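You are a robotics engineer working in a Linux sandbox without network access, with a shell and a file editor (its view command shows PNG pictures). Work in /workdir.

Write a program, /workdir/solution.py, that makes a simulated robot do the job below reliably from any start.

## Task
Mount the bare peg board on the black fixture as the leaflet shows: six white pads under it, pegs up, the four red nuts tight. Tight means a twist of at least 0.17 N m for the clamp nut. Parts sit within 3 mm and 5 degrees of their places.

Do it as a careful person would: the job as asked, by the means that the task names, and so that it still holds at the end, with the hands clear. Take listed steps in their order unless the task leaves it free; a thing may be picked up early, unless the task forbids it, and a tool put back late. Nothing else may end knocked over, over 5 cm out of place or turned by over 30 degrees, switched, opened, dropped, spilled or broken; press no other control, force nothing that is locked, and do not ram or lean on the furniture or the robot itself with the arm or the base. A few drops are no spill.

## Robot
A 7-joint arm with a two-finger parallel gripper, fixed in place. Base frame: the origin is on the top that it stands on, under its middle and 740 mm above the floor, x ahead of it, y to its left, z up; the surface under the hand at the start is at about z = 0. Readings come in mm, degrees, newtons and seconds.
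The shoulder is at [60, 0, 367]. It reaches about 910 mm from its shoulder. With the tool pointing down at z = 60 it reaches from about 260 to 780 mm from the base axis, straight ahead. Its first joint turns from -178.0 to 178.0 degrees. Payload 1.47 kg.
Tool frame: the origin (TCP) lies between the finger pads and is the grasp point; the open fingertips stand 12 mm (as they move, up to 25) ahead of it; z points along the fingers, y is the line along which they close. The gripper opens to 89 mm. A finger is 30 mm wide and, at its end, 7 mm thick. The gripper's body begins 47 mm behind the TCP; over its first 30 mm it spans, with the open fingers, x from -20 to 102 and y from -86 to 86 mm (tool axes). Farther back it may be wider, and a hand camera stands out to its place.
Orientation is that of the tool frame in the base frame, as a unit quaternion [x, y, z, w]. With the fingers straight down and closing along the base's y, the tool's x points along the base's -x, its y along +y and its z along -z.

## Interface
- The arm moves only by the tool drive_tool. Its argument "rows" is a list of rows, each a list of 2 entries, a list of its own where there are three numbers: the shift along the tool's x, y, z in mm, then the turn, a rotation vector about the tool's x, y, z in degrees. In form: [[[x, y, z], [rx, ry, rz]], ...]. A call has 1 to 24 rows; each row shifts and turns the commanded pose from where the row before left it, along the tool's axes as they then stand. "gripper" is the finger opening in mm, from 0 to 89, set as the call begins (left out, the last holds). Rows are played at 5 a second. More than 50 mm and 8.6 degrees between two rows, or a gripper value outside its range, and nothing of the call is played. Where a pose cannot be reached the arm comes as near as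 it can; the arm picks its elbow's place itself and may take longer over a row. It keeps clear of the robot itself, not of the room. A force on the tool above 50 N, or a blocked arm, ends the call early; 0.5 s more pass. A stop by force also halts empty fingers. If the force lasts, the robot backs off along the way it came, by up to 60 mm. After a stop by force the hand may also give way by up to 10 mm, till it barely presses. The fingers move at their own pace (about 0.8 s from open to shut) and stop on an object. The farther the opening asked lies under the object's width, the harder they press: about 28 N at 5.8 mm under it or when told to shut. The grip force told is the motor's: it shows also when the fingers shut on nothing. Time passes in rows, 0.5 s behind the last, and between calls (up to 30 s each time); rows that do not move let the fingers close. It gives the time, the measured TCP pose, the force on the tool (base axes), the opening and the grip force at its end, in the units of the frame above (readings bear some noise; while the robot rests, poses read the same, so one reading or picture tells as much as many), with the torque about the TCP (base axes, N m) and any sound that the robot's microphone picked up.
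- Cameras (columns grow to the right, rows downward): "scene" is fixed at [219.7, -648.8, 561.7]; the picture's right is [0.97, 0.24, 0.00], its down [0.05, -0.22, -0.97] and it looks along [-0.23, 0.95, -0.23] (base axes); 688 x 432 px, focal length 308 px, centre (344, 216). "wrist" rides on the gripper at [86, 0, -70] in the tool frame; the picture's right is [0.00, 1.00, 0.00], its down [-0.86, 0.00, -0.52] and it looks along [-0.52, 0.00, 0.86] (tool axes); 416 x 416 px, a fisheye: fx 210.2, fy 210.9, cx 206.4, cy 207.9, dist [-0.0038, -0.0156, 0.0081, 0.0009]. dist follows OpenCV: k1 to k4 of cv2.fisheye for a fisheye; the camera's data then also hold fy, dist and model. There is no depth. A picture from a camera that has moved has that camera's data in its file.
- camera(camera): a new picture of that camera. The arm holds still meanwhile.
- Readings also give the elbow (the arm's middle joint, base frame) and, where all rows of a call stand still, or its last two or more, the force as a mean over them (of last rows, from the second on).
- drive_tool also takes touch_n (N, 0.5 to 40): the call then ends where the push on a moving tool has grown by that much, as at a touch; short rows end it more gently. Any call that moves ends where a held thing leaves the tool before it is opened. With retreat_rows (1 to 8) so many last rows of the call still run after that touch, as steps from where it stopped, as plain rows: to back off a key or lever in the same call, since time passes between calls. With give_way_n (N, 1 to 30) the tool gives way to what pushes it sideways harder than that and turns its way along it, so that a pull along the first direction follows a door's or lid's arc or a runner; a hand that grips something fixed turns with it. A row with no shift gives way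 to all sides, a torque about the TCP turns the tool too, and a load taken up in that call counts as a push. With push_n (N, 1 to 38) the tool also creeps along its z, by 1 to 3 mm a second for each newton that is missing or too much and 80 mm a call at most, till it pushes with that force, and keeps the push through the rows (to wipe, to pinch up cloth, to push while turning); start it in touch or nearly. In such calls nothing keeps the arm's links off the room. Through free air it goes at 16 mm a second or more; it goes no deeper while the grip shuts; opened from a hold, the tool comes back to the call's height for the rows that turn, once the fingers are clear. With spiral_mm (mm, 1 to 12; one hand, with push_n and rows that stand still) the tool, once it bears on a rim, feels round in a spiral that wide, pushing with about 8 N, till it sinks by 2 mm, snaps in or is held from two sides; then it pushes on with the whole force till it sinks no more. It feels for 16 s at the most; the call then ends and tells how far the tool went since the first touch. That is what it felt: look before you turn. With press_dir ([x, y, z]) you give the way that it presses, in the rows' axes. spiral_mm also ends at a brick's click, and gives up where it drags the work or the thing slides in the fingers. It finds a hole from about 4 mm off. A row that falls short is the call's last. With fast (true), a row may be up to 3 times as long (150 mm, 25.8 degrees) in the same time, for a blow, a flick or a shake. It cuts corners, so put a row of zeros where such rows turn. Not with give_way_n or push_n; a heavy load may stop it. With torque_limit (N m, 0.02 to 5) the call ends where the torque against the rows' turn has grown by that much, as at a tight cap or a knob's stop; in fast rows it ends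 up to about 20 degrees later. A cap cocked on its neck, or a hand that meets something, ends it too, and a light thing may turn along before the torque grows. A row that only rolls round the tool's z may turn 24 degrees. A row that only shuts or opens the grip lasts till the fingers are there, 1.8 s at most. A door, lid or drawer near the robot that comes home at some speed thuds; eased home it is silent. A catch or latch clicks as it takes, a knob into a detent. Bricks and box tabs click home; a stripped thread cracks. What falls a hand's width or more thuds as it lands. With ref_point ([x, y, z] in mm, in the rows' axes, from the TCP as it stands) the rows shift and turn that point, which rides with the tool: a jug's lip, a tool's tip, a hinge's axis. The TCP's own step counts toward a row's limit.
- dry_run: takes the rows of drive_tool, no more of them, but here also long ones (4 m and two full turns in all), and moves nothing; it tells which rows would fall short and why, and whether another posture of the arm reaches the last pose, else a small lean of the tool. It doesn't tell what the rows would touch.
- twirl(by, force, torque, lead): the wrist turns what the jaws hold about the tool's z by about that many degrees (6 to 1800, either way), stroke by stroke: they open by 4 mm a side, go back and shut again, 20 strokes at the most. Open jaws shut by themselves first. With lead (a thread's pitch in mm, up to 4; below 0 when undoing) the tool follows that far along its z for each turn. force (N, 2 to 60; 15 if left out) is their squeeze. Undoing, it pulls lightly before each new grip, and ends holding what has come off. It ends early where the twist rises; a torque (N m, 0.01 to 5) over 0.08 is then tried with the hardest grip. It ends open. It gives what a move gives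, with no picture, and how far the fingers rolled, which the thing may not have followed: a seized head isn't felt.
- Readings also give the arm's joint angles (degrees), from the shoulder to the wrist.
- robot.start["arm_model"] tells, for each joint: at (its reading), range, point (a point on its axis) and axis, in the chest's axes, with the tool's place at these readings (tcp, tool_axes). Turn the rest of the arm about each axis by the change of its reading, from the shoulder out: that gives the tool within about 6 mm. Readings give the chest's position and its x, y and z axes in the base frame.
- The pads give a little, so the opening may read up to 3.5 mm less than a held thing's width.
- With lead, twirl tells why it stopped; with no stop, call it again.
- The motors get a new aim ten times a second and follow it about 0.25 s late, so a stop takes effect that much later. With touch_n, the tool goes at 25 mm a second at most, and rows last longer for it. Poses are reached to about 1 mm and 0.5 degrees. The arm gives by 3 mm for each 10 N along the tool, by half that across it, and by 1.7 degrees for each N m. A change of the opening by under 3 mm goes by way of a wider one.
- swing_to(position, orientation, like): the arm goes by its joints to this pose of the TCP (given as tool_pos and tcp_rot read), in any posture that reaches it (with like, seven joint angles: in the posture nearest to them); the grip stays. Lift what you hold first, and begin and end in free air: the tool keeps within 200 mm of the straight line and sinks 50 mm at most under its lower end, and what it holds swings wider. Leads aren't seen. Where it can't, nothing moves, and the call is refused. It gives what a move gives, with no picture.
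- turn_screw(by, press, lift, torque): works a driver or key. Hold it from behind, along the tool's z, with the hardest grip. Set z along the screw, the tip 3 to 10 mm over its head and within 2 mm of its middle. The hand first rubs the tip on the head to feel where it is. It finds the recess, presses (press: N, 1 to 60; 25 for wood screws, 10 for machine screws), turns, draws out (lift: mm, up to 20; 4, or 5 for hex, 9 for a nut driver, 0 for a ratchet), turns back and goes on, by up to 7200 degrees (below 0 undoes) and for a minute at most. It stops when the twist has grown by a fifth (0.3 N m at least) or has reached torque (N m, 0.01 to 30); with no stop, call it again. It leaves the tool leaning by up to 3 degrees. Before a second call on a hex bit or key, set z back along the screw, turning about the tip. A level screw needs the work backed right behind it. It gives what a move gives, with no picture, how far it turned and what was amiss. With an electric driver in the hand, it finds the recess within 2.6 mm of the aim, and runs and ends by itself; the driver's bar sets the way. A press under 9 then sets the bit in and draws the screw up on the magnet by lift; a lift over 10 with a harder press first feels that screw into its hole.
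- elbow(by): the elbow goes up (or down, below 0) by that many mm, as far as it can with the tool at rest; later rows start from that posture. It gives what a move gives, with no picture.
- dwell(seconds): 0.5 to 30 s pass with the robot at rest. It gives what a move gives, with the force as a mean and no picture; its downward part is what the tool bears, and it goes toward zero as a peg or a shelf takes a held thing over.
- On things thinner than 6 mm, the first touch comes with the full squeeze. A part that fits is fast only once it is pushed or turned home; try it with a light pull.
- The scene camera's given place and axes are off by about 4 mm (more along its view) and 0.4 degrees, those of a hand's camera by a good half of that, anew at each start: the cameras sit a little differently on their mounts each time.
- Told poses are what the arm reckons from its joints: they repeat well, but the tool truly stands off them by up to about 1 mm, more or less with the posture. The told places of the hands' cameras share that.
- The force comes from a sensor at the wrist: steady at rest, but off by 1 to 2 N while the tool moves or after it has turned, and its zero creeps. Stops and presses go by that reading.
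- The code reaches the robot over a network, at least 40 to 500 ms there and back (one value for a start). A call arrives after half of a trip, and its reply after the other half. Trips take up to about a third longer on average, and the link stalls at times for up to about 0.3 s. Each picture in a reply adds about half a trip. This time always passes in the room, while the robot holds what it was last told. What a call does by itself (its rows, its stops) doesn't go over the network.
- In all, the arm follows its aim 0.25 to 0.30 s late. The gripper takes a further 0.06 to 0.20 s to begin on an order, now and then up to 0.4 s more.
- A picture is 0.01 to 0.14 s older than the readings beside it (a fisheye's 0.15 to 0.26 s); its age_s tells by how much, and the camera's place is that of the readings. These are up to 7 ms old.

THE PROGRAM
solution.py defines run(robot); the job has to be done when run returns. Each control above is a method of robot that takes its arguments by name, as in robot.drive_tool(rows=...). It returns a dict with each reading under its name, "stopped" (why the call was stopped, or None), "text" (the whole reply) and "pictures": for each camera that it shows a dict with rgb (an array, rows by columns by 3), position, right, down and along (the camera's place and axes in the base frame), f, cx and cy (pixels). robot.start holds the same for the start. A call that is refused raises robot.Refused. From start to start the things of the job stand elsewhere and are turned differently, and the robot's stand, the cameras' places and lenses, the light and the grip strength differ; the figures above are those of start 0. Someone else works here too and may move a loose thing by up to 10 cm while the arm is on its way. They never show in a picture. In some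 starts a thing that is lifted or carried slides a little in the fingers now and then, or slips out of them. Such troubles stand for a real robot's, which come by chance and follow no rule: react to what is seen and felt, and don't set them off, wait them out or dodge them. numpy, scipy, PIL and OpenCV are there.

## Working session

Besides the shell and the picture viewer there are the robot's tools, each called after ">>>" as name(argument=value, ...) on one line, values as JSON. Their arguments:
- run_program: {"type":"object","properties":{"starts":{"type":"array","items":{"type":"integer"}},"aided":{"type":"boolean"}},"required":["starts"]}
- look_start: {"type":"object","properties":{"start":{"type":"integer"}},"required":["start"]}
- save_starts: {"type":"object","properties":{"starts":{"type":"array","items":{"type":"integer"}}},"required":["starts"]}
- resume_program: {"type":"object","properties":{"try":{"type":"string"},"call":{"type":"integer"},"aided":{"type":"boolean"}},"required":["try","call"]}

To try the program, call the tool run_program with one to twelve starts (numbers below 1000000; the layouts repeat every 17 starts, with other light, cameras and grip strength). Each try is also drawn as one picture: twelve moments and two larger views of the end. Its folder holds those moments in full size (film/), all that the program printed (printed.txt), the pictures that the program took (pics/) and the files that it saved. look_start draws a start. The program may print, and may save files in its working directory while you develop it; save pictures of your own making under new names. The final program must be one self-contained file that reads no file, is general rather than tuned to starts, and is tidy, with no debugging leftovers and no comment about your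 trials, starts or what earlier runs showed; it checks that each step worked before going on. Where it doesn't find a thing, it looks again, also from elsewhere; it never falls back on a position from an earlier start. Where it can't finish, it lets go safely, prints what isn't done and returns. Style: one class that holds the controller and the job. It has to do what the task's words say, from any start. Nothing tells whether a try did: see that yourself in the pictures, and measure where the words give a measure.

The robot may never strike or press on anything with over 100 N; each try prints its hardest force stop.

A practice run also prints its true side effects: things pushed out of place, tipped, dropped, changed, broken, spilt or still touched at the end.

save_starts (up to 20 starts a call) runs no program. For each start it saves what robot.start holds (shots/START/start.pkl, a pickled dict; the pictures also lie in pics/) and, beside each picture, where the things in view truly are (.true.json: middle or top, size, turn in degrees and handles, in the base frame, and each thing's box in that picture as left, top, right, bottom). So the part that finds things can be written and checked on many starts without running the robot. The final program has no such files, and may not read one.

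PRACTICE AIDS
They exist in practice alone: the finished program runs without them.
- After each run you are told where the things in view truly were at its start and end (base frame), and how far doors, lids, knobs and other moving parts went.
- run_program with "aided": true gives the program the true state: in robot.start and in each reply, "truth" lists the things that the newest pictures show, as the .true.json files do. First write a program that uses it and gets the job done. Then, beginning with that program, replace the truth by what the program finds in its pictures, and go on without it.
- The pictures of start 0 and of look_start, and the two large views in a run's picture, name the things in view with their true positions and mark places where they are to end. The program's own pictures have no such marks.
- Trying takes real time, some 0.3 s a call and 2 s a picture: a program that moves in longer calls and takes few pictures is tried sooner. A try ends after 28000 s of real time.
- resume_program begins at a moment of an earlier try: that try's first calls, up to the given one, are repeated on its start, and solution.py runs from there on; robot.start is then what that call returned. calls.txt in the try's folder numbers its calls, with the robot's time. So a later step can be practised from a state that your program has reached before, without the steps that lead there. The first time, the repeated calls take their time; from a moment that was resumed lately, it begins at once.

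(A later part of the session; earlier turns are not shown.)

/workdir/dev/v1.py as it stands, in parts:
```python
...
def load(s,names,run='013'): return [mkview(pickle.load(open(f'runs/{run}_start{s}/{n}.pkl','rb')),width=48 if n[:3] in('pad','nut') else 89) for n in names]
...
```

```bash
cd /workdir; cut -c1-175 runs/015_start1/printed.txt | sed -n '22,400p' | grep -v "camera$" | cut -c1-165 | head -330
```

```text
    #36 drive 12 {'gripper': 89} t=43.7 p=[516.4, 260.1, 141.9] w=88.7 g=0.0 F=[0.3, 0.0, 0.4] j=[-15, 41, 47, 107, -27, 53, -112]   
<fit_plate plate [510.1 288.5  12. ] -0.07 mount [1.8 0.3 4.7] [-0. -1.  0.] 
<review None 
    #40 drive 21 {'gripper': 89} t=50.0 p=[718.9, 262.2, 153.9] w=88.7 g=0.0 F=[-0.3, 0.4, 1.6] j=[15, 52, 10, 72, -10, 47, 5]   
<locate_board True board [785.1 287.9  46.3] [-0.1 -0.1  0.1] 0.83
<review None p(278,328) p(347,358) n(587,388) p(487,78) p(496,146) n(649,215) n(666,328) p(363,36) n(323,271)
>thread_on pad (28, 0)
>pick pad
    #44 drive 9 {'gripper': 45.0} t=59.6 p=[487.1, 77.5, 71.6] w=45.0 g=0.1 F=[0.3, 0.1, 1.2] j=[1, 24, 8, 136, -9, 21, 1]   
<look view p(278,328) p(347,358) n(587,388) n(649,215) n(666,328) p(363,36) n(323,271) p(488,77) p(497,145)
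    #47 drive 2 {'gripper': 45.0} t=62.0 p=[487.2, 78.0, 71.4] w=45.0 g=0.1 F=[0.0, 0.3, 1.3] j=[2, 24, 8, 136, -9, 21, 2]   
>close_on pad@[487.6  77.1   0. ] [487.6  77.1  26.7  14.9   0.    0. ] 45.0
    #48 drive 16 {'touch_n': 5} t=65.9 p=[488.1, 77.4, 26.4] w=45.0 g=0.0 F=[0.1, -0.2, 0.1] j=[4, 32, 5, 133, -10, 15, 3]   
    #49 drive 5 {'gripper': 0} t=67.9 p=[488.1, 77.4, 26.4] w=30.7 g=27.8 F=[0.1, -0.2, 0.2] j=[4, 32, 5, 133, -10, 15, 3]   
<close_on True 
    #51 drive 12  t=71.0 p=[538.1, 288.7, 59.5] w=30.4 g=28.3 F=[0.1, 0.0, 0.0] j=[21, 42, 10, 106, -13, 33, 10]   
<held_slide None 
>set_aside
    #55 drive 10  t=74.7 p=[591.2, 112.0, 51.4] w=30.4 g=27.4 F=[0.1, 0.0, 0.2] j=[5, 40, 7, 110, -9, 30, 8]   
    #56 drive 23 {'touch_n': 3} t=79.6 p=[591.6, 111.8, 24.7] w=30.4 g=27.6 F=[-0.3, 0.3, 0.5] j=[6, 44, 6, 109, -10, 27, 8] stopped in row 22: the force on the tool
    #57 drive 5 {'gripper': 45.0} t=81.6 p=[591.6, 111.8, 24.6] w=45.0 g=0.1 F=[-0.2, 0.3, 0.0] j=[6, 44, 6, 109, -10, 27, 8]   
    #58 drive 4  t=83.0 p=[591.1, 111.9, 59.5] w=45.0 g=0.1 F=[0.2, 0.0, -0.2] j=[5, 39, 7, 110, -9, 31, 8]   
<look view p(278,328) p(347,358) n(587,388) n(666,328) p(363,36) n(323,271) p(497,145) p(590,112) n(649,214)
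<set_aside True 
>pick pad
    #62 drive 2 {'gripper': 45.0} t=86.4 p=[589.1, 111.4, 71.7] w=45.0 g=0.1 F=[0.0, 0.1, -0.3] j=[4, 38, 7, 111, -8, 32, 8]   
<look view p(278,328) p(347,358) n(587,388) n(666,328) p(363,36) n(323,271) p(497,145) p(589,112) n(649,214)
    #65 drive 2 {'gripper': 45.0} t=88.9 p=[589.6, 112.5, 71.7] w=45.0 g=0.1 F=[-0.1, 0.1, 0.0] j=[5, 38, 7, 111, -8, 32, 8]   
>close_on pad@[589.3 112.    0. ] [589.3 112.   26.7   9.9   0.    0. ] 45.0
    #66 drive 17 {'touch_n': 5} t=93.0 p=[589.2, 112.0, 27.5] w=45.0 g=0.0 F=[0.1, -0.1, 0.0] j=[6, 44, 6, 109, -9, 28, 8]   
    #67 drive 5 {'gripper': 0} t=95.0 p=[589.1, 112.1, 27.5] w=30.7 g=27.9 F=[0.0, -0.2, -0.1] j=[6, 44, 6, 109, -9, 28, 8]   
<close_on True 
    #69 drive 11  t=97.9 p=[538.2, 288.9, 60.9] w=30.7 g=27.2 F=[0.1, 0.1, -0.5] j=[20, 42, 11, 106, -14, 33, 10]   
<held_slide -0.5 
    #72 drive 2  t=100.0 p=[538.6, 288.6, 55.9] w=30.7 g=28.0 F=[0.1, -0.1, -0.3] j=[20, 42, 11, 106, -14, 33, 11]   
>feel_down pad [538.1 288.5  39.5  29.9   0.    0. ]
    #73 drive 17 {'touch_n': 6} t=103.7 p=[538.4, 288.8, 39.4] w=30.7 g=28.0 F=[-0.4, 0.2, 0.5] j=[21, 45, 10, 105, -14, 31, 11] stopped in row 16: the force on the 
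<feel_down True 
    #74 drive 5 {'gripper': 43.0} t=105.7 p=[538.4, 288.8, 39.4] w=43.1 g=0.0 F=[0.0, 0.2, -0.1] j=[21, 45, 10, 105, -14, 31, 11]   
    #75 drive 4  t=107.2 p=[538.0, 288.2, 74.6] w=43.1 g=0.1 F=[0.0, 0.2, -0.1] j=[20, 40, 12, 107, -13, 35, 10]   
>thread_on pad (-28, 0)
>pick pad
    #77 drive 6 {'gripper': 45.0} t=109.9 p=[497.4, 145.2, 72.1] w=45.0 g=0.1 F=[0.1, 0.1, -0.1] j=[13, 27, 5, 130, -5, 24, 24]   
<look view p(278,328) p(347,358) n(587,388) n(666,328) p(363,36) n(323,271) n(649,214)
>pick pad
    #81 drive 6 {'gripper': 45.0} t=113.6 p=[362.8, 35.1, 72.3] w=45.0 g=0.1 F=[-0.2, 0.0, 0.0] j=[2, 10, 4, 162, -4, 8, 13]   
<look view p(278,328) p(347,358) n(587,388) n(666,328) n(323,271) n(649,214) p(363,35) p(415,110)
    #84 drive 2 {'gripper': 45.0} t=116.2 p=[363.2, 35.2, 72.4] w=45.0 g=0.0 F=[-0.1, 0.1, 0.0] j=[2, 10, 4, 162, -4, 8, 13]   
>close_on pad@[362.8  35.1   0. ] [362.8  35.1  26.7 356.    0.    0. ] 45.0
    #85 drive 17 {'touch_n': 5} t=120.2 p=[362.7, 35.2, 27.3] w=45.0 g=0.1 F=[0.1, -0.2, 0.2] j=[6, 22, 0, 159, -6, -1, 15]   
    #86 drive 5 {'gripper': 0} t=122.2 p=[362.7, 35.2, 27.4] w=30.7 g=28.1 F=[0.1, 0.0, 0.4] j=[5, 22, 0, 159, -6, -1, 15]   
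<close_on True 
    #88 drive 17  t=126.8 p=[482.0, 288.3, 60.6] w=0.0 g=21.0 F=[0.2, -0.1, 0.0] j=[23, 36, 11, 118, -14, 28, 14] stopped in row 17: the held thing left the tool; th
  travel FAILED [482.1 288.5  60.7  29.9   0.    0. ]
>trace_slip pad (-28, 0)
    #89 drive 5 {'gripper': 45.0} t=129.0 p=[482.0, 288.3, 60.6] w=44.3 g=0.1 F=[0.2, -0.1, -0.1] j=[23, 36, 11, 118, -14, 28, 14]   
    #90 drive 4  t=130.4 p=[482.0, 289.1, 95.6] w=44.3 g=0.2 F=[0.3, -0.2, -0.1] j=[22, 31, 12, 118, -12, 32, 13]   
    #92 drive 3 {'gripper': 89} t=131.8 p=[422.1, 246.7, 117.8] w=88.7 g=0.0 F=[0.1, -0.1, -0.2] j=[19, 15, 13, 144, -14, 12, 11]   
<look view p(278,328) p(347,358) n(587,388) n(666,328) n(323,271) n(649,214) p(415,110) p(462,247,12)
>pick pad
    #96 drive 6 {'gripper': 45.0} t=136.2 p=[347.3, 358.6, 72.1] w=45.3 g=0.1 F=[0.0, -0.1, -0.1] j=[30, 29, 20, 130, -22, 25, 0]   
<look view p(278,328) n(587,388) n(666,328) n(649,214) p(415,110) p(462,247,12) p(347,359) n(323,271)
    #99 drive 2 {'gripper': 45.0} t=138.6 p=[347.4, 358.5, 71.8] w=45.3 g=0.0 F=[0.0, -0.2, -0.3] j=[30, 29, 20, 130, -22, 25, 0]   
>close_on pad@[347.5 358.7   0. ] [347.5 358.7  26.7  67.6   0.    0. ] 45.0
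    #100 drive 17 {'touch_n': 5} t=142.7 p=[347.8, 357.8, 27.4] w=45.3 g=0.0 F=[0.0, 0.1, 0.2] j=[33, 36, 15, 128, -27, 19, 3]   
    #101 drive 5 {'gripper': 0} t=144.7 p=[347.8, 357.8, 27.5] w=30.7 g=27.8 F=[0.1, 0.3, 0.5] j=[33, 36, 15, 128, -27, 19, 3]   
<close_on True 
    #103 drive 12  t=147.8 p=[482.0, 288.9, 61.1] w=30.7 g=27.9 F=[-0.2, 0.5, 0.2] j=[24, 36, 10, 118, -13, 28, 14]   
<held_slide 0.0 
    #106 drive 2  t=149.8 p=[481.6, 288.3, 55.7] w=30.7 g=27.4 F=[-0.1, 0.4, 0.2] j=[24, 36, 10, 118, -13, 27, 14]   
>feel_down pad [482.1 288.5  39.5  29.9   0.    0. ]
    #107 drive 17 {'touch_n': 6} t=153.4 p=[482.1, 288.4, 39.3] w=30.7 g=27.4 F=[0.1, -0.2, 0.4] j=[24, 39, 9, 117, -14, 26, 14] stopped in row 15: the force on the 
<feel_down True 
    #108 drive 5 {'gripper': 43.0} t=155.3 p=[482.1, 288.4, 39.3] w=43.1 g=0.0 F=[0.1, -0.3, 0.0] j=[24, 39, 9, 117, -14, 25, 14]   
    #109 drive 4  t=156.7 p=[481.4, 288.1, 74.8] w=43.1 g=0.0 F=[0.3, -0.2, -0.3] j=[23, 33, 11, 118, -12, 29, 13]   
    #111 drive 3 {'gripper': 89} t=158.0 p=[448.5, 249.0, 128.2] w=88.3 g=0.2 F=[0.4, -0.5, -0.1] j=[19, 16, 13, 139, -12, 15, 10]   
<look view p(278,328) n(587,388) n(666,328) n(649,214) p(415,110) n(323,271) p(463,247,12)
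<pad_error -0.6 
<pad_error 0.3 
>thread_on pad (84, 56)
>pick pad
    #115 drive 7 {'gripper': 45.0} t=162.3 p=[415.2, 110.3, 71.4] w=45.0 g=0.1 F=[0.4, 0.0, -0.1] j=[13, 17, 3, 149, -4, 14, 25]   
<look view p(278,328) n(587,388) n(666,328) n(649,214) n(323,271) p(416,111) p(462,246,12)
    #118 drive 2 {'gripper': 45.0} t=164.7 p=[415.1, 110.4, 71.3] w=45.0 g=0.2 F=[0.4, 0.0, 0.0] j=[13, 17, 3, 149, -4, 14, 25]   
>close_on pad@[415.9 110.8   0. ] [415.9 110.8  26.7 355.3   0.    0. ] 45.0
    #119 drive 16 {'touch_n': 5} t=168.5 p=[415.9, 111.1, 26.9] w=45.0 g=0.0 F=[-0.1, 0.0, 0.0] j=[15, 27, 1, 146, -6, 7, 26]   
    #120 drive 5 {'gripper': 0} t=170.5 p=[415.8, 111.1, 27.0] w=30.7 g=28.0 F=[-0.4, -0.2, 0.5] j=[15, 27, 1, 146, -6, 7, 26]   
<close_on True 
    #122 drive 19  t=175.2 p=[593.9, 344.4, 75.5] w=30.7 g=28.0 F=[-0.5, -0.4, -0.4] j=[16, 54, 22, 82, -24, 48, -44]   
<held_slide -0.3 
    #125 drive 2  t=177.2 p=[594.0, 345.2, 70.6] w=30.7 g=27.8 F=[-0.2, 0.1, -0.5] j=[16, 55, 22, 82, -24, 48, -44]   
>feel_down pad [594.2 344.4  39.   89.9   0.    0. ]
    #126 drive 24 {'touch_n': 6} t=182.6 p=[594.1, 344.8, 38.4] w=30.7 g=27.9 F=[1.2, -0.3, 1.5] j=[17, 59, 21, 81, -25, 45, -43]   
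    #127 drive 4 {'touch_n': 6} t=183.9 p=[594.1, 345.0, 38.4] w=30.7 g=28.2 F=[0.1, -0.4, 1.3] j=[17, 59, 21, 81, -25, 45, -43] stopped in row 4: the force on the t
<feel_down True 
    #128 drive 5 {'gripper': 43.0} t=185.9 p=[594.2, 345.1, 38.4] w=43.1 g=0.0 F=[-0.1, 0.0, -0.1] j=[17, 59, 21, 81, -25, 45, -43]   
    #129 drive 4  t=187.3 p=[594.3, 344.9, 73.4] w=43.1 g=0.1 F=[-0.3, 0.0, -0.1] j=[16, 55, 22, 82, -24, 48, -44]   
>thread_on pad (-84, -56)
>pick pad
    #131 drive 9 {'gripper': 45.0} t=190.3 p=[278.7, 327.1, 71.7] w=45.0 g=0.1 F=[0.0, 0.1, 0.2] j=[28, 22, 24, 143, -28, 19, -7]   
<look view n(587,388) n(666,328) n(649,214) n(323,271) p(462,246,12) p(278,329)
    #134 drive 2 {'gripper': 45.0} t=192.9 p=[278.2, 328.3, 72.0] w=45.0 g=0.0 F=[-0.1, 0.0, -0.2] j=[28, 22, 23, 143, -28, 18, -6]   
>close_on pad@[278.2 328.9   0. ] [278.2 328.9  26.7  82.7   0.    0. ] 45.0
    #135 drive 17 {'touch_n': 5} t=196.9 p=[278.3, 328.2, 26.9] w=45.0 g=0.0 F=[0.0, 0.1, 0.2] j=[36, 30, 15, 140, -35, 13, 0]   
    #136 drive 5 {'gripper': 0} t=198.9 p=[278.3, 328.2, 27.0] w=30.7 g=27.9 F=[0.0, 0.1, 0.5] j=[36, 30, 15, 140, -35, 13, 0]   
<close_on True 
    #138 drive 12  t=202.0 p=[426.3, 232.3, 76.0] w=30.7 g=27.8 F=[-0.2, 0.1, 0.3] j=[19, 24, 12, 136, -13, 21, 12]   
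<held_slide -0.5 
    #141 drive 2  t=204.0 p=[426.0, 232.6, 70.7] w=30.7 g=28.1 F=[0.1, -0.1, 0.4] j=[20, 25, 11, 136, -14, 21, 13]   
>feel_down pad [426.  232.6  39.   29.9   0.    0. ]
    #142 drive 24 {'touch_n': 6} t=207.8 p=[426.2, 232.5, 53.6] w=30.7 g=27.6 F=[-0.2, 0.0, 0.8] j=[21, 28, 10, 135, -15, 18, 14] stopped in row 16: the force on the
    #143 drive 3 {'push_n': 8, 'spiral_mm': 4} t=211.0 p=[425.4, 233.1, 38.9] w=30.7 g=27.7 F=[-0.1, 0.1, 0.5] j=[21, 30, 9, 134, -16, 17, 14] stopped in row 3: it s
<feel_down True 
    #144 drive 5 {'gripper': 43.0} t=212.8 p=[425.5, 233.2, 38.9] w=43.1 g=0.1 F=[-0.1, 0.1, -0.1] j=[21, 30, 9, 134, -16, 17, 14]   
    #145 drive 4  t=214.2 p=[425.2, 232.9, 73.9] w=43.1 g=0.1 F=[0.1, 0.2, 0.0] j=[19, 24, 12, 136, -13, 21, 12]   
>thread_on pad (-84, 56)
>pick pad
    #147 drive 3 {'gripper': 45.0} t=216.5 p=[462.4, 245.8, 83.6] w=45.3 g=0.0 F=[0.0, 0.0, 0.0] j=[16, 28, 14, 128, -14, 26, 1]   
<look view n(587,388) n(666,328) n(649,214) n(323,271) p(462,246,12)
>pick pad
    #151 drive 2 {'gripper': 45.0} t=219.1 p=[462.8, 246.9, 83.4] w=45.3 g=0.0 F=[0.1, 0.0, -0.2] j=[16, 28, 14, 128, -14, 26, 1]   
<look view n(587,388) n(666,328) n(649,214) n(323,271) p(463,247,12)
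    #154 drive 2 {'gripper': 45.0} t=221.7 p=[462.7, 246.7, 84.6] w=45.3 g=0.1 F=[0.0, 0.0, -0.3] j=[16, 27, 15, 128, -15, 27, -1]   
>close_on pad@[462.8 247.2  12. ] [462.8 247.2  38.7  42.8   0.    0. ] 45.0
    #155 drive 17 {'touch_n': 5} t=225.7 p=[463.1, 247.1, 38.9] w=45.3 g=0.0 F=[0.1, -0.1, 0.4] j=[19, 35, 11, 126, -18, 21, 2]   
    #156 drive 5 {'gripper': 0} t=227.7 p=[463.2, 247.2, 39.1] w=32.9 g=27.7 F=[0.1, -0.2, 0.4] j=[19, 34, 11, 126, -18, 21, 2]   
    #157 drive 5 {'gripper': 45.0} t=229.7 p=[463.2, 247.2, 39.0] w=45.0 g=0.1 F=[0.0, -0.1, 0.2] j=[19, 34, 11, 126, -18, 21, 2]   
    #158 drive 4  t=231.1 p=[462.9, 246.7, 73.9] w=45.0 g=0.1 F=[0.1, -0.3, 0.2] j=[17, 29, 14, 127, -16, 25, 0]   
<close_on False 
>pick pad
    #160 drive 24 {'gripper': 45.0} t=236.9 p=[457.0, 239.1, 85.0] w=45.0 g=0.1 F=[0.4, 0.1, -0.6] j=[39, 24, -5, 136, 36, 12, 120]   
    #161 drive 2 {'gripper': 45.0} t=237.9 p=[457.6, 239.6, 86.1] w=45.0 g=0.0 F=[0.1, -0.2, -0.4] j=[41, 24, -7, 137, 37, 10, 126]   
<look view n(587,388) n(666,328) n(649,214) n(323,271) p(462,246,12)
    #164 drive 2 {'gripper': 45.0} t=240.4 p=[456.6, 239.4, 85.9] w=45.0 g=0.0 F=[0.0, 0.2, -0.4] j=[42, 24, -7, 137, 38, 10, 128]   
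>close_on pad@[462.4 246.2  12. ] [462.3 246.1  41.3 231.  -12.    0. ] 45.0
    #165 drive 17 {'touch_n': 5} t=244.4 p=[462.0, 246.8, 41.8] w=45.0 g=0.1 F=[0.1, -0.1, 0.2] j=[36, 33, 0, 132, 42, 5, 123]   
    #166 drive 5 {'gripper': 0} t=246.4 p=[462.0, 246.8, 42.0] w=30.7 g=27.5 F=[0.2, -0.1, 0.4] j=[36, 32, 0, 132, 42, 5, 123]   
<close_on True 
>set_aside
    #168 drive 11  t=249.3 p=[470.9, 111.8, 56.2] w=30.7 g=27.8 F=[0.0, -0.3, -0.4] j=[21, 26, 1, 141, 53, 3, 114]   
    #169 drive 23 {'touch_n': 3} t=254.0 p=[471.0, 112.1, 30.1] w=30.7 g=28.7 F=[-0.1, 0.4, 0.6] j=[14, 32, 8, 138, 57, -2, 109] stopped in row 21: the force on the 
    #170 drive 5 {'gripper': 45.0} t=256.1 p=[471.1, 112.1, 30.1] w=45.3 g=0.1 F=[0.1, 0.3, 0.1] j=[14, 32, 8, 138, 57, -2, 109]   
    #171 drive 4  t=257.5 p=[464.6, 107.5, 63.9] w=45.3 g=0.1 F=[0.3, 0.1, 0.3] j=[22, 24, -1, 143, 53, 4, 114]   
<look view n(587,388) n(666,328) n(649,214) n(323,271)
<set_aside True 
>pick pad
>search pad
    #175 drive 13 {'gripper': 89} t=262.0 p=[453.5, 253.2, 147.3] w=88.7 g=0.0 F=[0.2, 0.6, 0.9] j=[53, 19, -17, 127, -7, 38, 108]   
<look view n(587,388) n(666,328) n(649,214) n(323,271) p(472,112)
>pick pad
    #179 drive 16 {'gripper': 45.0} t=267.8 p=[472.4, 111.4, 72.0] w=45.0 g=0.1 F=[-0.2, 0.0, 0.9] j=[8, 23, 7, 137, -8, 20, -14]   
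<look view n(587,388) n(666,328) n(649,214) n(323,271) p(472,112)
>pick pad
    #183 drive 10 {'gripper': 45.0} t=271.9 p=[471.3, 112.2, 71.5] w=45.0 g=0.0 F=[0.0, 0.1, 1.0] j=[21, 23, -5, 137, 6, 20, 36]   
<look view n(587,388) n(666,328) n(649,214) n(323,271) p(472,111)
    #186 drive 2 {'gripper': 45.0} t=274.4 p=[472.0, 110.9, 71.3] w=45.0 g=0.0 F=[0.1, 0.3, 1.0] j=[21, 23, -5, 137, 6, 20, 36]   
>close_on pad@[471.9 111.4   0. ] [471.9 111.4  26.7 334.6   0.    0. ] 45.0
    #187 drive 16 {'touch_n': 5} t=278.2 p=[472.1, 111.4, 26.5] w=45.0 g=0.0 F=[0.0, 0.1, 0.2] j=[19, 32, -3, 135, 8, 14, 35]   
    #188 drive 5 {'gripper': 0} t=280.2 p=[472.0, 111.4, 26.5] w=30.7 g=28.0 F=[-0.1, 0.1, 0.0] j=[19, 32, -3, 135, 8, 14, 35]   
<close_on True 
    #190 drive 13  t=283.5 p=[426.3, 344.7, 75.9] w=30.7 g=27.6 F=[-0.5, 0.2, -0.2] j=[35, 32, 8, 120, -8, 28, 19]   
<held_slide -0.7 
    #193 drive 2  t=285.5 p=[427.1, 344.6, 70.3] w=30.7 g=28.1 F=[-0.2, 0.1, 0.1] j=[35, 33, 7, 120, -9, 28, 19]   
>feel_down pad [426.2 344.6  38.5  29.9   0.    0. ]
    #194 drive 24 {'touch_n': 6} t=290.9 p=[427.0, 345.2, 38.3] w=30.7 g=28.5 F=[-0.8, -0.5, 3.3] j=[36, 38, 6, 119, -10, 24, 20]   
    #195 drive 4 {'touch_n': 6} t=292.2 p=[427.1, 345.0, 38.4] w=30.7 g=27.9 F=[-0.1, -0.2, 0.7] j=[36, 38, 6, 119, -10, 24, 20] stopped in row 4: the force on the t
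<feel_down True 
    #196 drive 5 {'gripper': 43.0} t=294.3 p=[427.2, 345.2, 38.3] w=43.1 g=0.0 F=[-0.1, 0.0, -0.3] j=[36, 38, 6, 119, -10, 24, 20]   
    #197 drive 4  t=295.7 p=[426.4, 344.8, 73.1] w=43.1 g=0.0 F=[0.0, -0.2, -0.3] j=[35, 32, 8, 120, -9, 28, 19]   
>thread_on pad (84, -56)
>pick pad
>search pad
    #199 drive 8 {'gripper': 89} t=298.2 p=[178.4, 280.7, 146.4] w=88.7 g=0.2 F=[0.0, 0.1, -0.4] j=[64, -10, 7, 164, -21, 24, 93]   
<look view n(587,388) n(666,328) n(649,214) n(323,271) p(196,276)
>pick pad
    #203 drive 14 {'gripper': 45.0} t=303.5 p=[195.8, 276.4, 71.9] w=45.3 g=0.1 F=[-0.3, 0.0, -0.3] j=[58, 10, 5, 161, -6, 8, -12]   
<look view n(587,388) n(666,328) n(649,214) p(197,276) n(323,271)
    #206 drive 2 {'gripper': 45.0} t=305.9 p=[197.0, 276.2, 71.6] w=45.3 g=0.0 F=[-0.1, -0.1, -0.5] j=[57, 10, 5, 161, -5, 8, -12]   
>close_on pad@[196.7 276.    0. ] [196.7 276.   26.7  79.4   0.    0. ] 45.0
    #207 drive 16 {'touch_n': 5} t=309.7 p=[196.9, 275.8, 26.6] w=45.3 g=0.0 F=[0.1, 0.0, -0.2] j=[62, 23, 0, 158, -8, -1, -10]   
    #208 drive 5 {'gripper': 0} t=311.7 p=[196.7, 275.5, 26.4] w=30.7 g=28.0 F=[0.0, -0.2, -0.1] j=[62, 23, 0, 158, -8, -1, -10]   
<close_on True 
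    #210 drive 19  t=316.3 p=[593.9, 231.4, 74.3] w=30.7 g=28.1 F=[-0.4, 0.0, 0.4] j=[32, 43, -9, 100, 10, 38, -13]   
<held_slide -0.7 
    #213 drive 2  t=318.3 p=[594.4, 232.7, 69.9] w=30.7 g=28.2 F=[-0.2, -0.1, -0.1] j=[32, 44, -9, 100, 10, 38, -13]   
>feel_down pad [594.  232.4  38.4  29.9   0.    0. ]
    #214 drive 24 {'touch_n': 6} t=322.0 p=[594.8, 232.5, 53.5] w=30.7 g=28.2 F=[-0.3, -0.1, 0.6] j=[31, 46, -8, 99, 10, 36, -13] stopped in row 16: the force on the
    #215 drive 3 {'push_n': 8, 'spiral_mm': 4} t=329.1 p=[593.7, 233.2, 38.4] w=30.7 g=27.5 F=[0.2, -0.8, 1.0] j=[31, 48, -8, 99, 10, 34, -13] stopped in row 3: it s
<feel_down True 
    #216 drive 5 {'gripper': 43.0} t=331.1 p=[593.7, 233.3, 38.4] w=43.1 g=0.2 F=[-0.1, 0.0, -0.1] j=[31, 48, -8, 99, 10, 34, -13]   
    #217 drive 4  t=332.5 p=[593.7, 233.8, 73.6] w=43.1 g=0.0 F=[0.0, -0.1, 0.0] j=[31, 43, -9, 100, 9, 37, -12]   
    #219 drive 5 {'gripper': 89} t=334.4 p=[448.8, 248.9, 127.7] w=88.7 g=0.1 F=[0.1, 0.2, 0.1] j=[42, 16, -8, 139, 7, 15, -5]   
<look view n(587,388) n(666,328) n(649,214) n(323,271)
<pad_error 0.6 
<pad_error -0.3 
<pad_error 0.3 
<pad_error 0.2 
<pad_error 1.7 
<pad_error -0.6 
>recheck_board
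    #223 drive 8 {'gripper': 89} t=338.2 p=[717.6, 261.0, 151.9] w=88.7 g=0.0 F=[0.2, -0.1, 0.2] j=[29, 52, -10, 72, 11, 47, -6]   
<locate_board True board [784.9 287.9  46.2] [-0.1 -0.2  0.1] 0.82
<recheck_board view 
>grip_board board [510.1 288.5  26. ] [-0.1  0.   0. ] 0.00
    #227 drive 5 {'gripper': 44} t=341.5 p=[699.0, 287.8, 101.8] w=44.3 g=0.0 F=[0.2, 0.3, -0.4] j=[45, 53, -23, 90, 13, 18, 23]   
<locate_board True board [785.1 288.   47.2] [-0.1  0.2 -0. ] 0.74
    #230 drive 4  t=343.9 p=[699.2, 288.7, 78.4] w=44.3 g=0.1 F=[0.1, 0.1, 0.0] j=[44, 56, -22, 88, 13, 16, 23]   
    #231 drive 24 {'touch_n': 1} t=347.6 p=[698.0, 288.8, 70.5] w=44.3 g=0.1 F=[0.0, -0.1, 0.2] j=[44, 57, -22, 88, 13, 16, 24] stopped in row 15: the force on the t
    #232 drive 5 {'gripper': 0} t=349.4 p=[698.0, 288.9, 70.6] w=38.1 g=28.4 F=[-0.1, 0.2, 0.5] j=[44, 57, -22, 88, 13, 16, 24]   
<grip_board True 
>set_board board [510.1 288.5  26. ] [-0.1  0.   0. ] 0.00
    #233 drive 9  t=351.9 p=[697.7, 288.4, 84.1] w=38.1 g=27.8 F=[-0.2, 0.2, -0.4] j=[45, 56, -22, 89, 13, 17, 23]   
    #234 drive 24  t=357.3 p=[422.7, 288.7, 85.9] w=38.1 g=27.9 F=[-0.1, 0.5, -0.4] j=[88, 33, -38, 143, 18, -5, 39]   
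<locate_board True board [510.  287.8  62.3] [-0.1  0.2 -0.1] 0.84
<fit_plate plate [510.1 288.8  12. ] 0.00 mount [1.8 0.3 4.7] [-0. -1.  0.] 
    #237 drive 2  t=359.3 p=[422.9, 288.8, 85.9] w=38.1 g=28.1 F=[0.0, 0.3, -0.5] j=[88, 33, -38, 143, 18, -5, 39]   
    #238 drive 11 {'touch_n': 3} t=362.1 p=[422.3, 289.4, 73.3] w=38.1 g=28.0 F=[0.0, -0.1, -0.5] j=[86, 35, -35, 142, 18, -6, 40]   
<locate_board True board [509.3 288.1  49.6] [-0.1  0.2 -0.3] 0.87
<fit_plate plate [510.1 288.5  12. ] 0.14 mount [1.8 0.3 4.7] [-0. -1.  0.] 
    #241 drive 2  t=364.2 p=[423.2, 289.1, 73.2] w=38.1 g=28.0 F=[-0.1, -0.1, -0.6] j=[84, 35, -34, 142, 18, -7, 39]   
    #242 drive 11 {'touch_n': 3} t=367.0 p=[423.1, 289.0, 59.3] w=38.1 g=27.7 F=[0.0, -0.2, -0.3] j=[82, 37, -31, 142, 18, -9, 40]   
    #243 drive 20 {'touch_n': 3} t=370.3 p=[423.2, 289.2, 51.6] w=38.1 g=28.1 F=[-0.2, -0.1, 0.3] j=[80, 38, -30, 141, 18, -10, 40] stopped in row 14: the force on t
    #244 drive 24 {'touch_n': 2} t=371.5 p=[423.1, 289.4, 51.6] w=38.1 g=27.3 F=[0.1, 0.4, 0.4] j=[80, 38, -30, 141, 18, -10, 40] stopped in row 3: the force on the 
    #245 drive 5 {'gripper': 44} t=373.3 p=[423.1, 289.3, 51.6] w=44.0 g=0.0 F=[0.4, 0.2, -0.1] j=[80, 38, -30, 141, 18, -10, 40]   
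    #246 drive 7  t=375.4 p=[422.6, 288.3, 81.6] w=44.0 g=0.0 F=[0.0, -0.3, -0.5] j=[86, 33, -36, 143, 18, -6, 38]   
>recheck_board
    #248 drive 7 {'gripper': 89} t=377.5 p=[448.7, 249.3, 134.4] w=88.7 g=0.0 F=[0.3, -0.2, -0.3] j=[42, 14, -8, 140, 5, 16, -4]   
<locate_board True board [509.2 288.7  26.5] [-0.4  0.4 -0.3] 1.10
<recheck_board view 
<fit_plate plate [510.1 287.6  12. ] -0.16 mount [1.8 0.3 4.7] [-0. -1.  0.] 
<board_sits True 
>thread_on nut (84, 56)
>pick nut
    #252 drive 5 {'gripper': 37.4} t=381.6 p=[322.7, 270.6, 75.5] w=37.2 g=0.2 F=[0.1, -0.5, -0.1] j=[49, 17, -3, 147, 2, 16, 0]   
<look view n(587,388) n(666,328) n(649,214) n(323,271) p(413,234,28)
    #255 drive 2 {'gripper': 37.4} t=384.1 p=[323.0, 270.6, 75.6] w=37.2 g=0.1 F=[0.0, -0.4, -0.1] j=[49, 17, -3, 147, 2, 16, -1]   
>close_on nut@[322.8 271.    0. ] [322.8 271.   30.4  45.    0.    0. ] 37.4
    #256 drive 17 {'touch_n': 5} t=388.1 p=[323.2, 270.9, 30.4] w=37.2 g=0.0 F=[0.1, 0.0, 0.0] j=[48, 26, -1, 146, 3, 8, -2]   
    #257 drive 5 {'gripper': 0} t=390.1 p=[323.2, 270.8, 30.5] w=24.8 g=27.4 F=[-0.1, 0.0, 0.0] j=[48, 26, -1, 146, 3, 8, -2]   
<close_on True 
    #259 drive 15  t=393.8 p=[594.4, 344.3, 78.7] w=24.8 g=27.5 F=[0.0, -0.1, -0.6] j=[31, 51, 2, 84, -2, 45, -36]   
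<held_slide -0.0 
    #262 drive 2  t=395.9 p=[593.8, 344.8, 74.3] w=24.8 g=27.6 F=[0.1, -0.1, -0.4] j=[31, 52, 2, 83, -2, 46, -36]   
>feel_down nut [594.2 344.4  63.   69.9   0.    0. ]
    #263 drive 14 {'touch_n': 6} t=399.2 p=[594.8, 344.4, 62.9] w=24.8 g=28.0 F=[-0.1, -0.1, 0.6] j=[31, 53, 2, 82, -2, 45, -36] stopped in row 13: the force on the 
<feel_down True 
>tighten
    #264 twirl 0 {'by': 1200, 'force': 15, 'torque': 0.25, 'lead': 1.0} t=462.7 p=[594.8, 344.8, 62.3] w=37.5 g=0.1 F=[0.0, 0.0, -0.7] j=[54, 57, -28, 82, 32, 48, 16
    #265 twirl 0 {'by': 1200, 'force': 15, 'torque': 0.25, 'lead': 1.0} t=523.7 p=[595.0, 345.2, 61.4] w=37.2 g=0.0 F=[-0.3, -0.1, -0.4] j=[53, 57, -27, 83, 31, 47, 
    #266 twirl 0 {'by': 1200, 'force': 15, 'torque': 0.25, 'lead': 1.0} t=547.0 p=[594.0, 345.4, 60.9] w=37.5 g=0.1 F=[-0.1, -0.1, 0.2] j=[41, 53, -11, 84, 12, 43, 8
<tighten False 
    #267 drive 5 {'gripper': 37.4} t=548.6 p=[594.0, 345.4, 60.9] w=37.5 g=0.1 F=[0.0, 0.0, 0.3] j=[41, 53, -11, 84, 12, 43, 89]   
    #268 drive 4  t=550.0 p=[593.4, 345.2, 96.4] w=37.5 g=0.0 F=[-0.2, -0.4, 0.2] j=[42, 49, -12, 85, 12, 46, 89]   
Not done: the four nuts, the last check (a nut does not come tight).
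>leave
    #270 drive 15 {'gripper': 89} t=553.7 p=[510.2, 288.4, 199.7] w=88.7 g=0.1 F=[0.1, -0.3, 0.2] j=[27, 21, 6, 111, -3, 48, 2]   
real seconds 697
```

```bash
cd /workdir; python - <<'E'
import pickle, numpy as np, cv2
for s in (1,15):
    L=pickle.load(open(f'runs/015_start{s}/log.pkl','rb'))
    cams=[k for k,e in enumerate(L) if e[0]=='camera']
    print(s,cams)
    for k in ([53,94,149,173,250] if s==1 else [172]):
        print(k)
        for t in L[k][2].get('truth',[]):
            if 'pad' in t['name'] or 'board' in t['name']: print('   ',t['name'],t['centre'],t['yaw'],t['tilt'],t['foot_top_z'])
L=pickle.load(open('runs/015_start1/log.pkl','rb'))
ims=[]
for k in (53,71,94,149,173,181,221,250):
    im=L[k][2]['pictures']['wrist']['rgb'].copy()
    cv2.putText(im,str(k),(5,20),0,0.7,(255,0,0),2); ims.append(im)
m=np.vstack([np.hstack(ims[:4]),np.hstack(ims[4:])])
cv2.imwrite('/tmp/m.png',m[...,::-1])
E
```

```text
1 [5, 9, 14, 18, 22, 26, 30, 34, 38, 42, 46, 53, 60, 64, 71, 79, 83, 94, 98, 105, 113, 117, 124, 133, 140, 149, 153, 163, 173, 177, 181, 185, 192, 201, 205, 212, 221, 225, 229, 236, 240, 250, 254, 261]
53
    spacer pad [537.0, 289.0, 49.0] 120.0 0 [42.0, 57.0]
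    spacer pad [196.0, 276.0, 7.0] -71.0 0 [0.0, 14.0]
    spacer pad [278.0, 329.0, 7.0] -128.0 0 [0.0, 14.0]
    spacer pad [496.0, 147.0, 7.0] -152.0 0 [0.0, 14.0]
    spacer pad [363.0, 36.0, 7.0] -34.0 0 [0.0, 14.0]
    spacer pad [347.0, 359.0, 7.0] -143.0 0 [0.0, 14.0]
    bare peg board [785.0, 290.0, 47.0] 0.0 0 [43.0, 50.0]
94
    spacer pad [539.0, 290.0, 19.0] 120.0 0 [12.0, 26.0]
    spacer pad [196.0, 276.0, 7.0] -71.0 0 [0.0, 14.0]
    spacer pad [278.0, 329.0, 7.0] -128.0 0 [0.0, 14.0]
    spacer pad [416.0, 112.0, 7.0] -154.0 0 [0.0, 14.0]
    spacer pad [462.0, 248.0, 19.0] -38.0 180 [12.0, 26.0]
    spacer pad [347.0, 359.0, 7.0] -143.0 0 [0.0, 14.0]
    bare peg board [785.0, 290.0, 47.0] 0.0 0 [43.0, 50.0]
149
    spacer pad [539.0, 290.0, 19.0] 120.0 0 [12.0, 26.0]
    spacer pad [196.0, 276.0, 7.0] -71.0 0 [0.0, 14.0]
    spacer pad [426.0, 234.0, 19.0] 179.0 0 [12.0, 26.0]
    spacer pad [594.0, 346.0, 19.0] -60.0 0 [12.0, 26.0]
    spacer pad [462.0, 248.0, 19.0] -38.0 180 [12.0, 26.0]
    spacer pad [482.0, 289.0, 19.0] 180.0 0 [12.0, 26.0]
    bare peg board [785.0, 290.0, 47.0] 0.0 0 [43.0, 50.0]
173
    spacer pad [539.0, 290.0, 19.0] 120.0 0 [12.0, 26.0]
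    spacer pad [196.0, 276.0, 7.0] -71.0 0 [0.0, 14.0]
    spacer pad [426.0, 234.0, 19.0] 179.0 0 [12.0, 26.0]
    spacer pad [594.0, 346.0, 19.0] -60.0 0 [12.0, 26.0]
    spacer pad [472.0, 113.0, 7.0] -55.0 180 [0.0, 14.0]
    spacer pad [482.0, 289.0, 19.0] 180.0 0 [12.0, 26.0]
    bare peg board [785.0, 290.0, 47.0] 0.0 0 [43.0, 50.0]
250
    spacer pad [538.0, 290.0, 19.0] 120.0 0 [12.0, 26.0]
    spacer pad [594.0, 234.0, 19.0] -120.0 0 [12.0, 26.0]
    spacer pad [426.0, 234.0, 19.0] 179.0 0 [12.0, 26.0]
    spacer pad [594.0, 346.0, 19.0] -60.0 0 [12.0, 26.0]
    spacer pad [426.0, 346.0, 19.0] 0.0 179 [12.0, 27.0]
    spacer pad [482.0, 289.0, 19.0] 180.0 0 [12.0, 26.0]
    bare peg board [509.0, 290.0, 27.0] 0.0 1 [22.0, 32.0]
15 [5, 9, 14, 18, 22, 26, 30, 34, 38, 42, 46, 53, 61, 68, 76, 80, 87, 96, 103, 112, 119, 127, 134, 143, 147, 151, 158, 162, 172, 176, 183]
172
    spacer pad [538.0, 240.0, 19.0] -60.0 0 [12.0, 26.0]
    spacer pad [426.0, 184.0, 19.0] 120.0 0 [12.0, 26.0]
    spacer pad [595.0, 296.0, 19.0] -120.0 0 [12.0, 26.0]
    spacer pad [426.0, 296.0, 19.0] 60.0 0 [12.0, 26.0]
    spacer pad [482.0, 240.0, 19.0] 0.0 0 [12.0, 26.0]
    spacer pad [594.0, 184.0, 19.0] -180.0 0 [12.0, 26.0]
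    bare peg board [510.0, 239.0, 26.0] 0.0 0 [22.0, 29.0]
```

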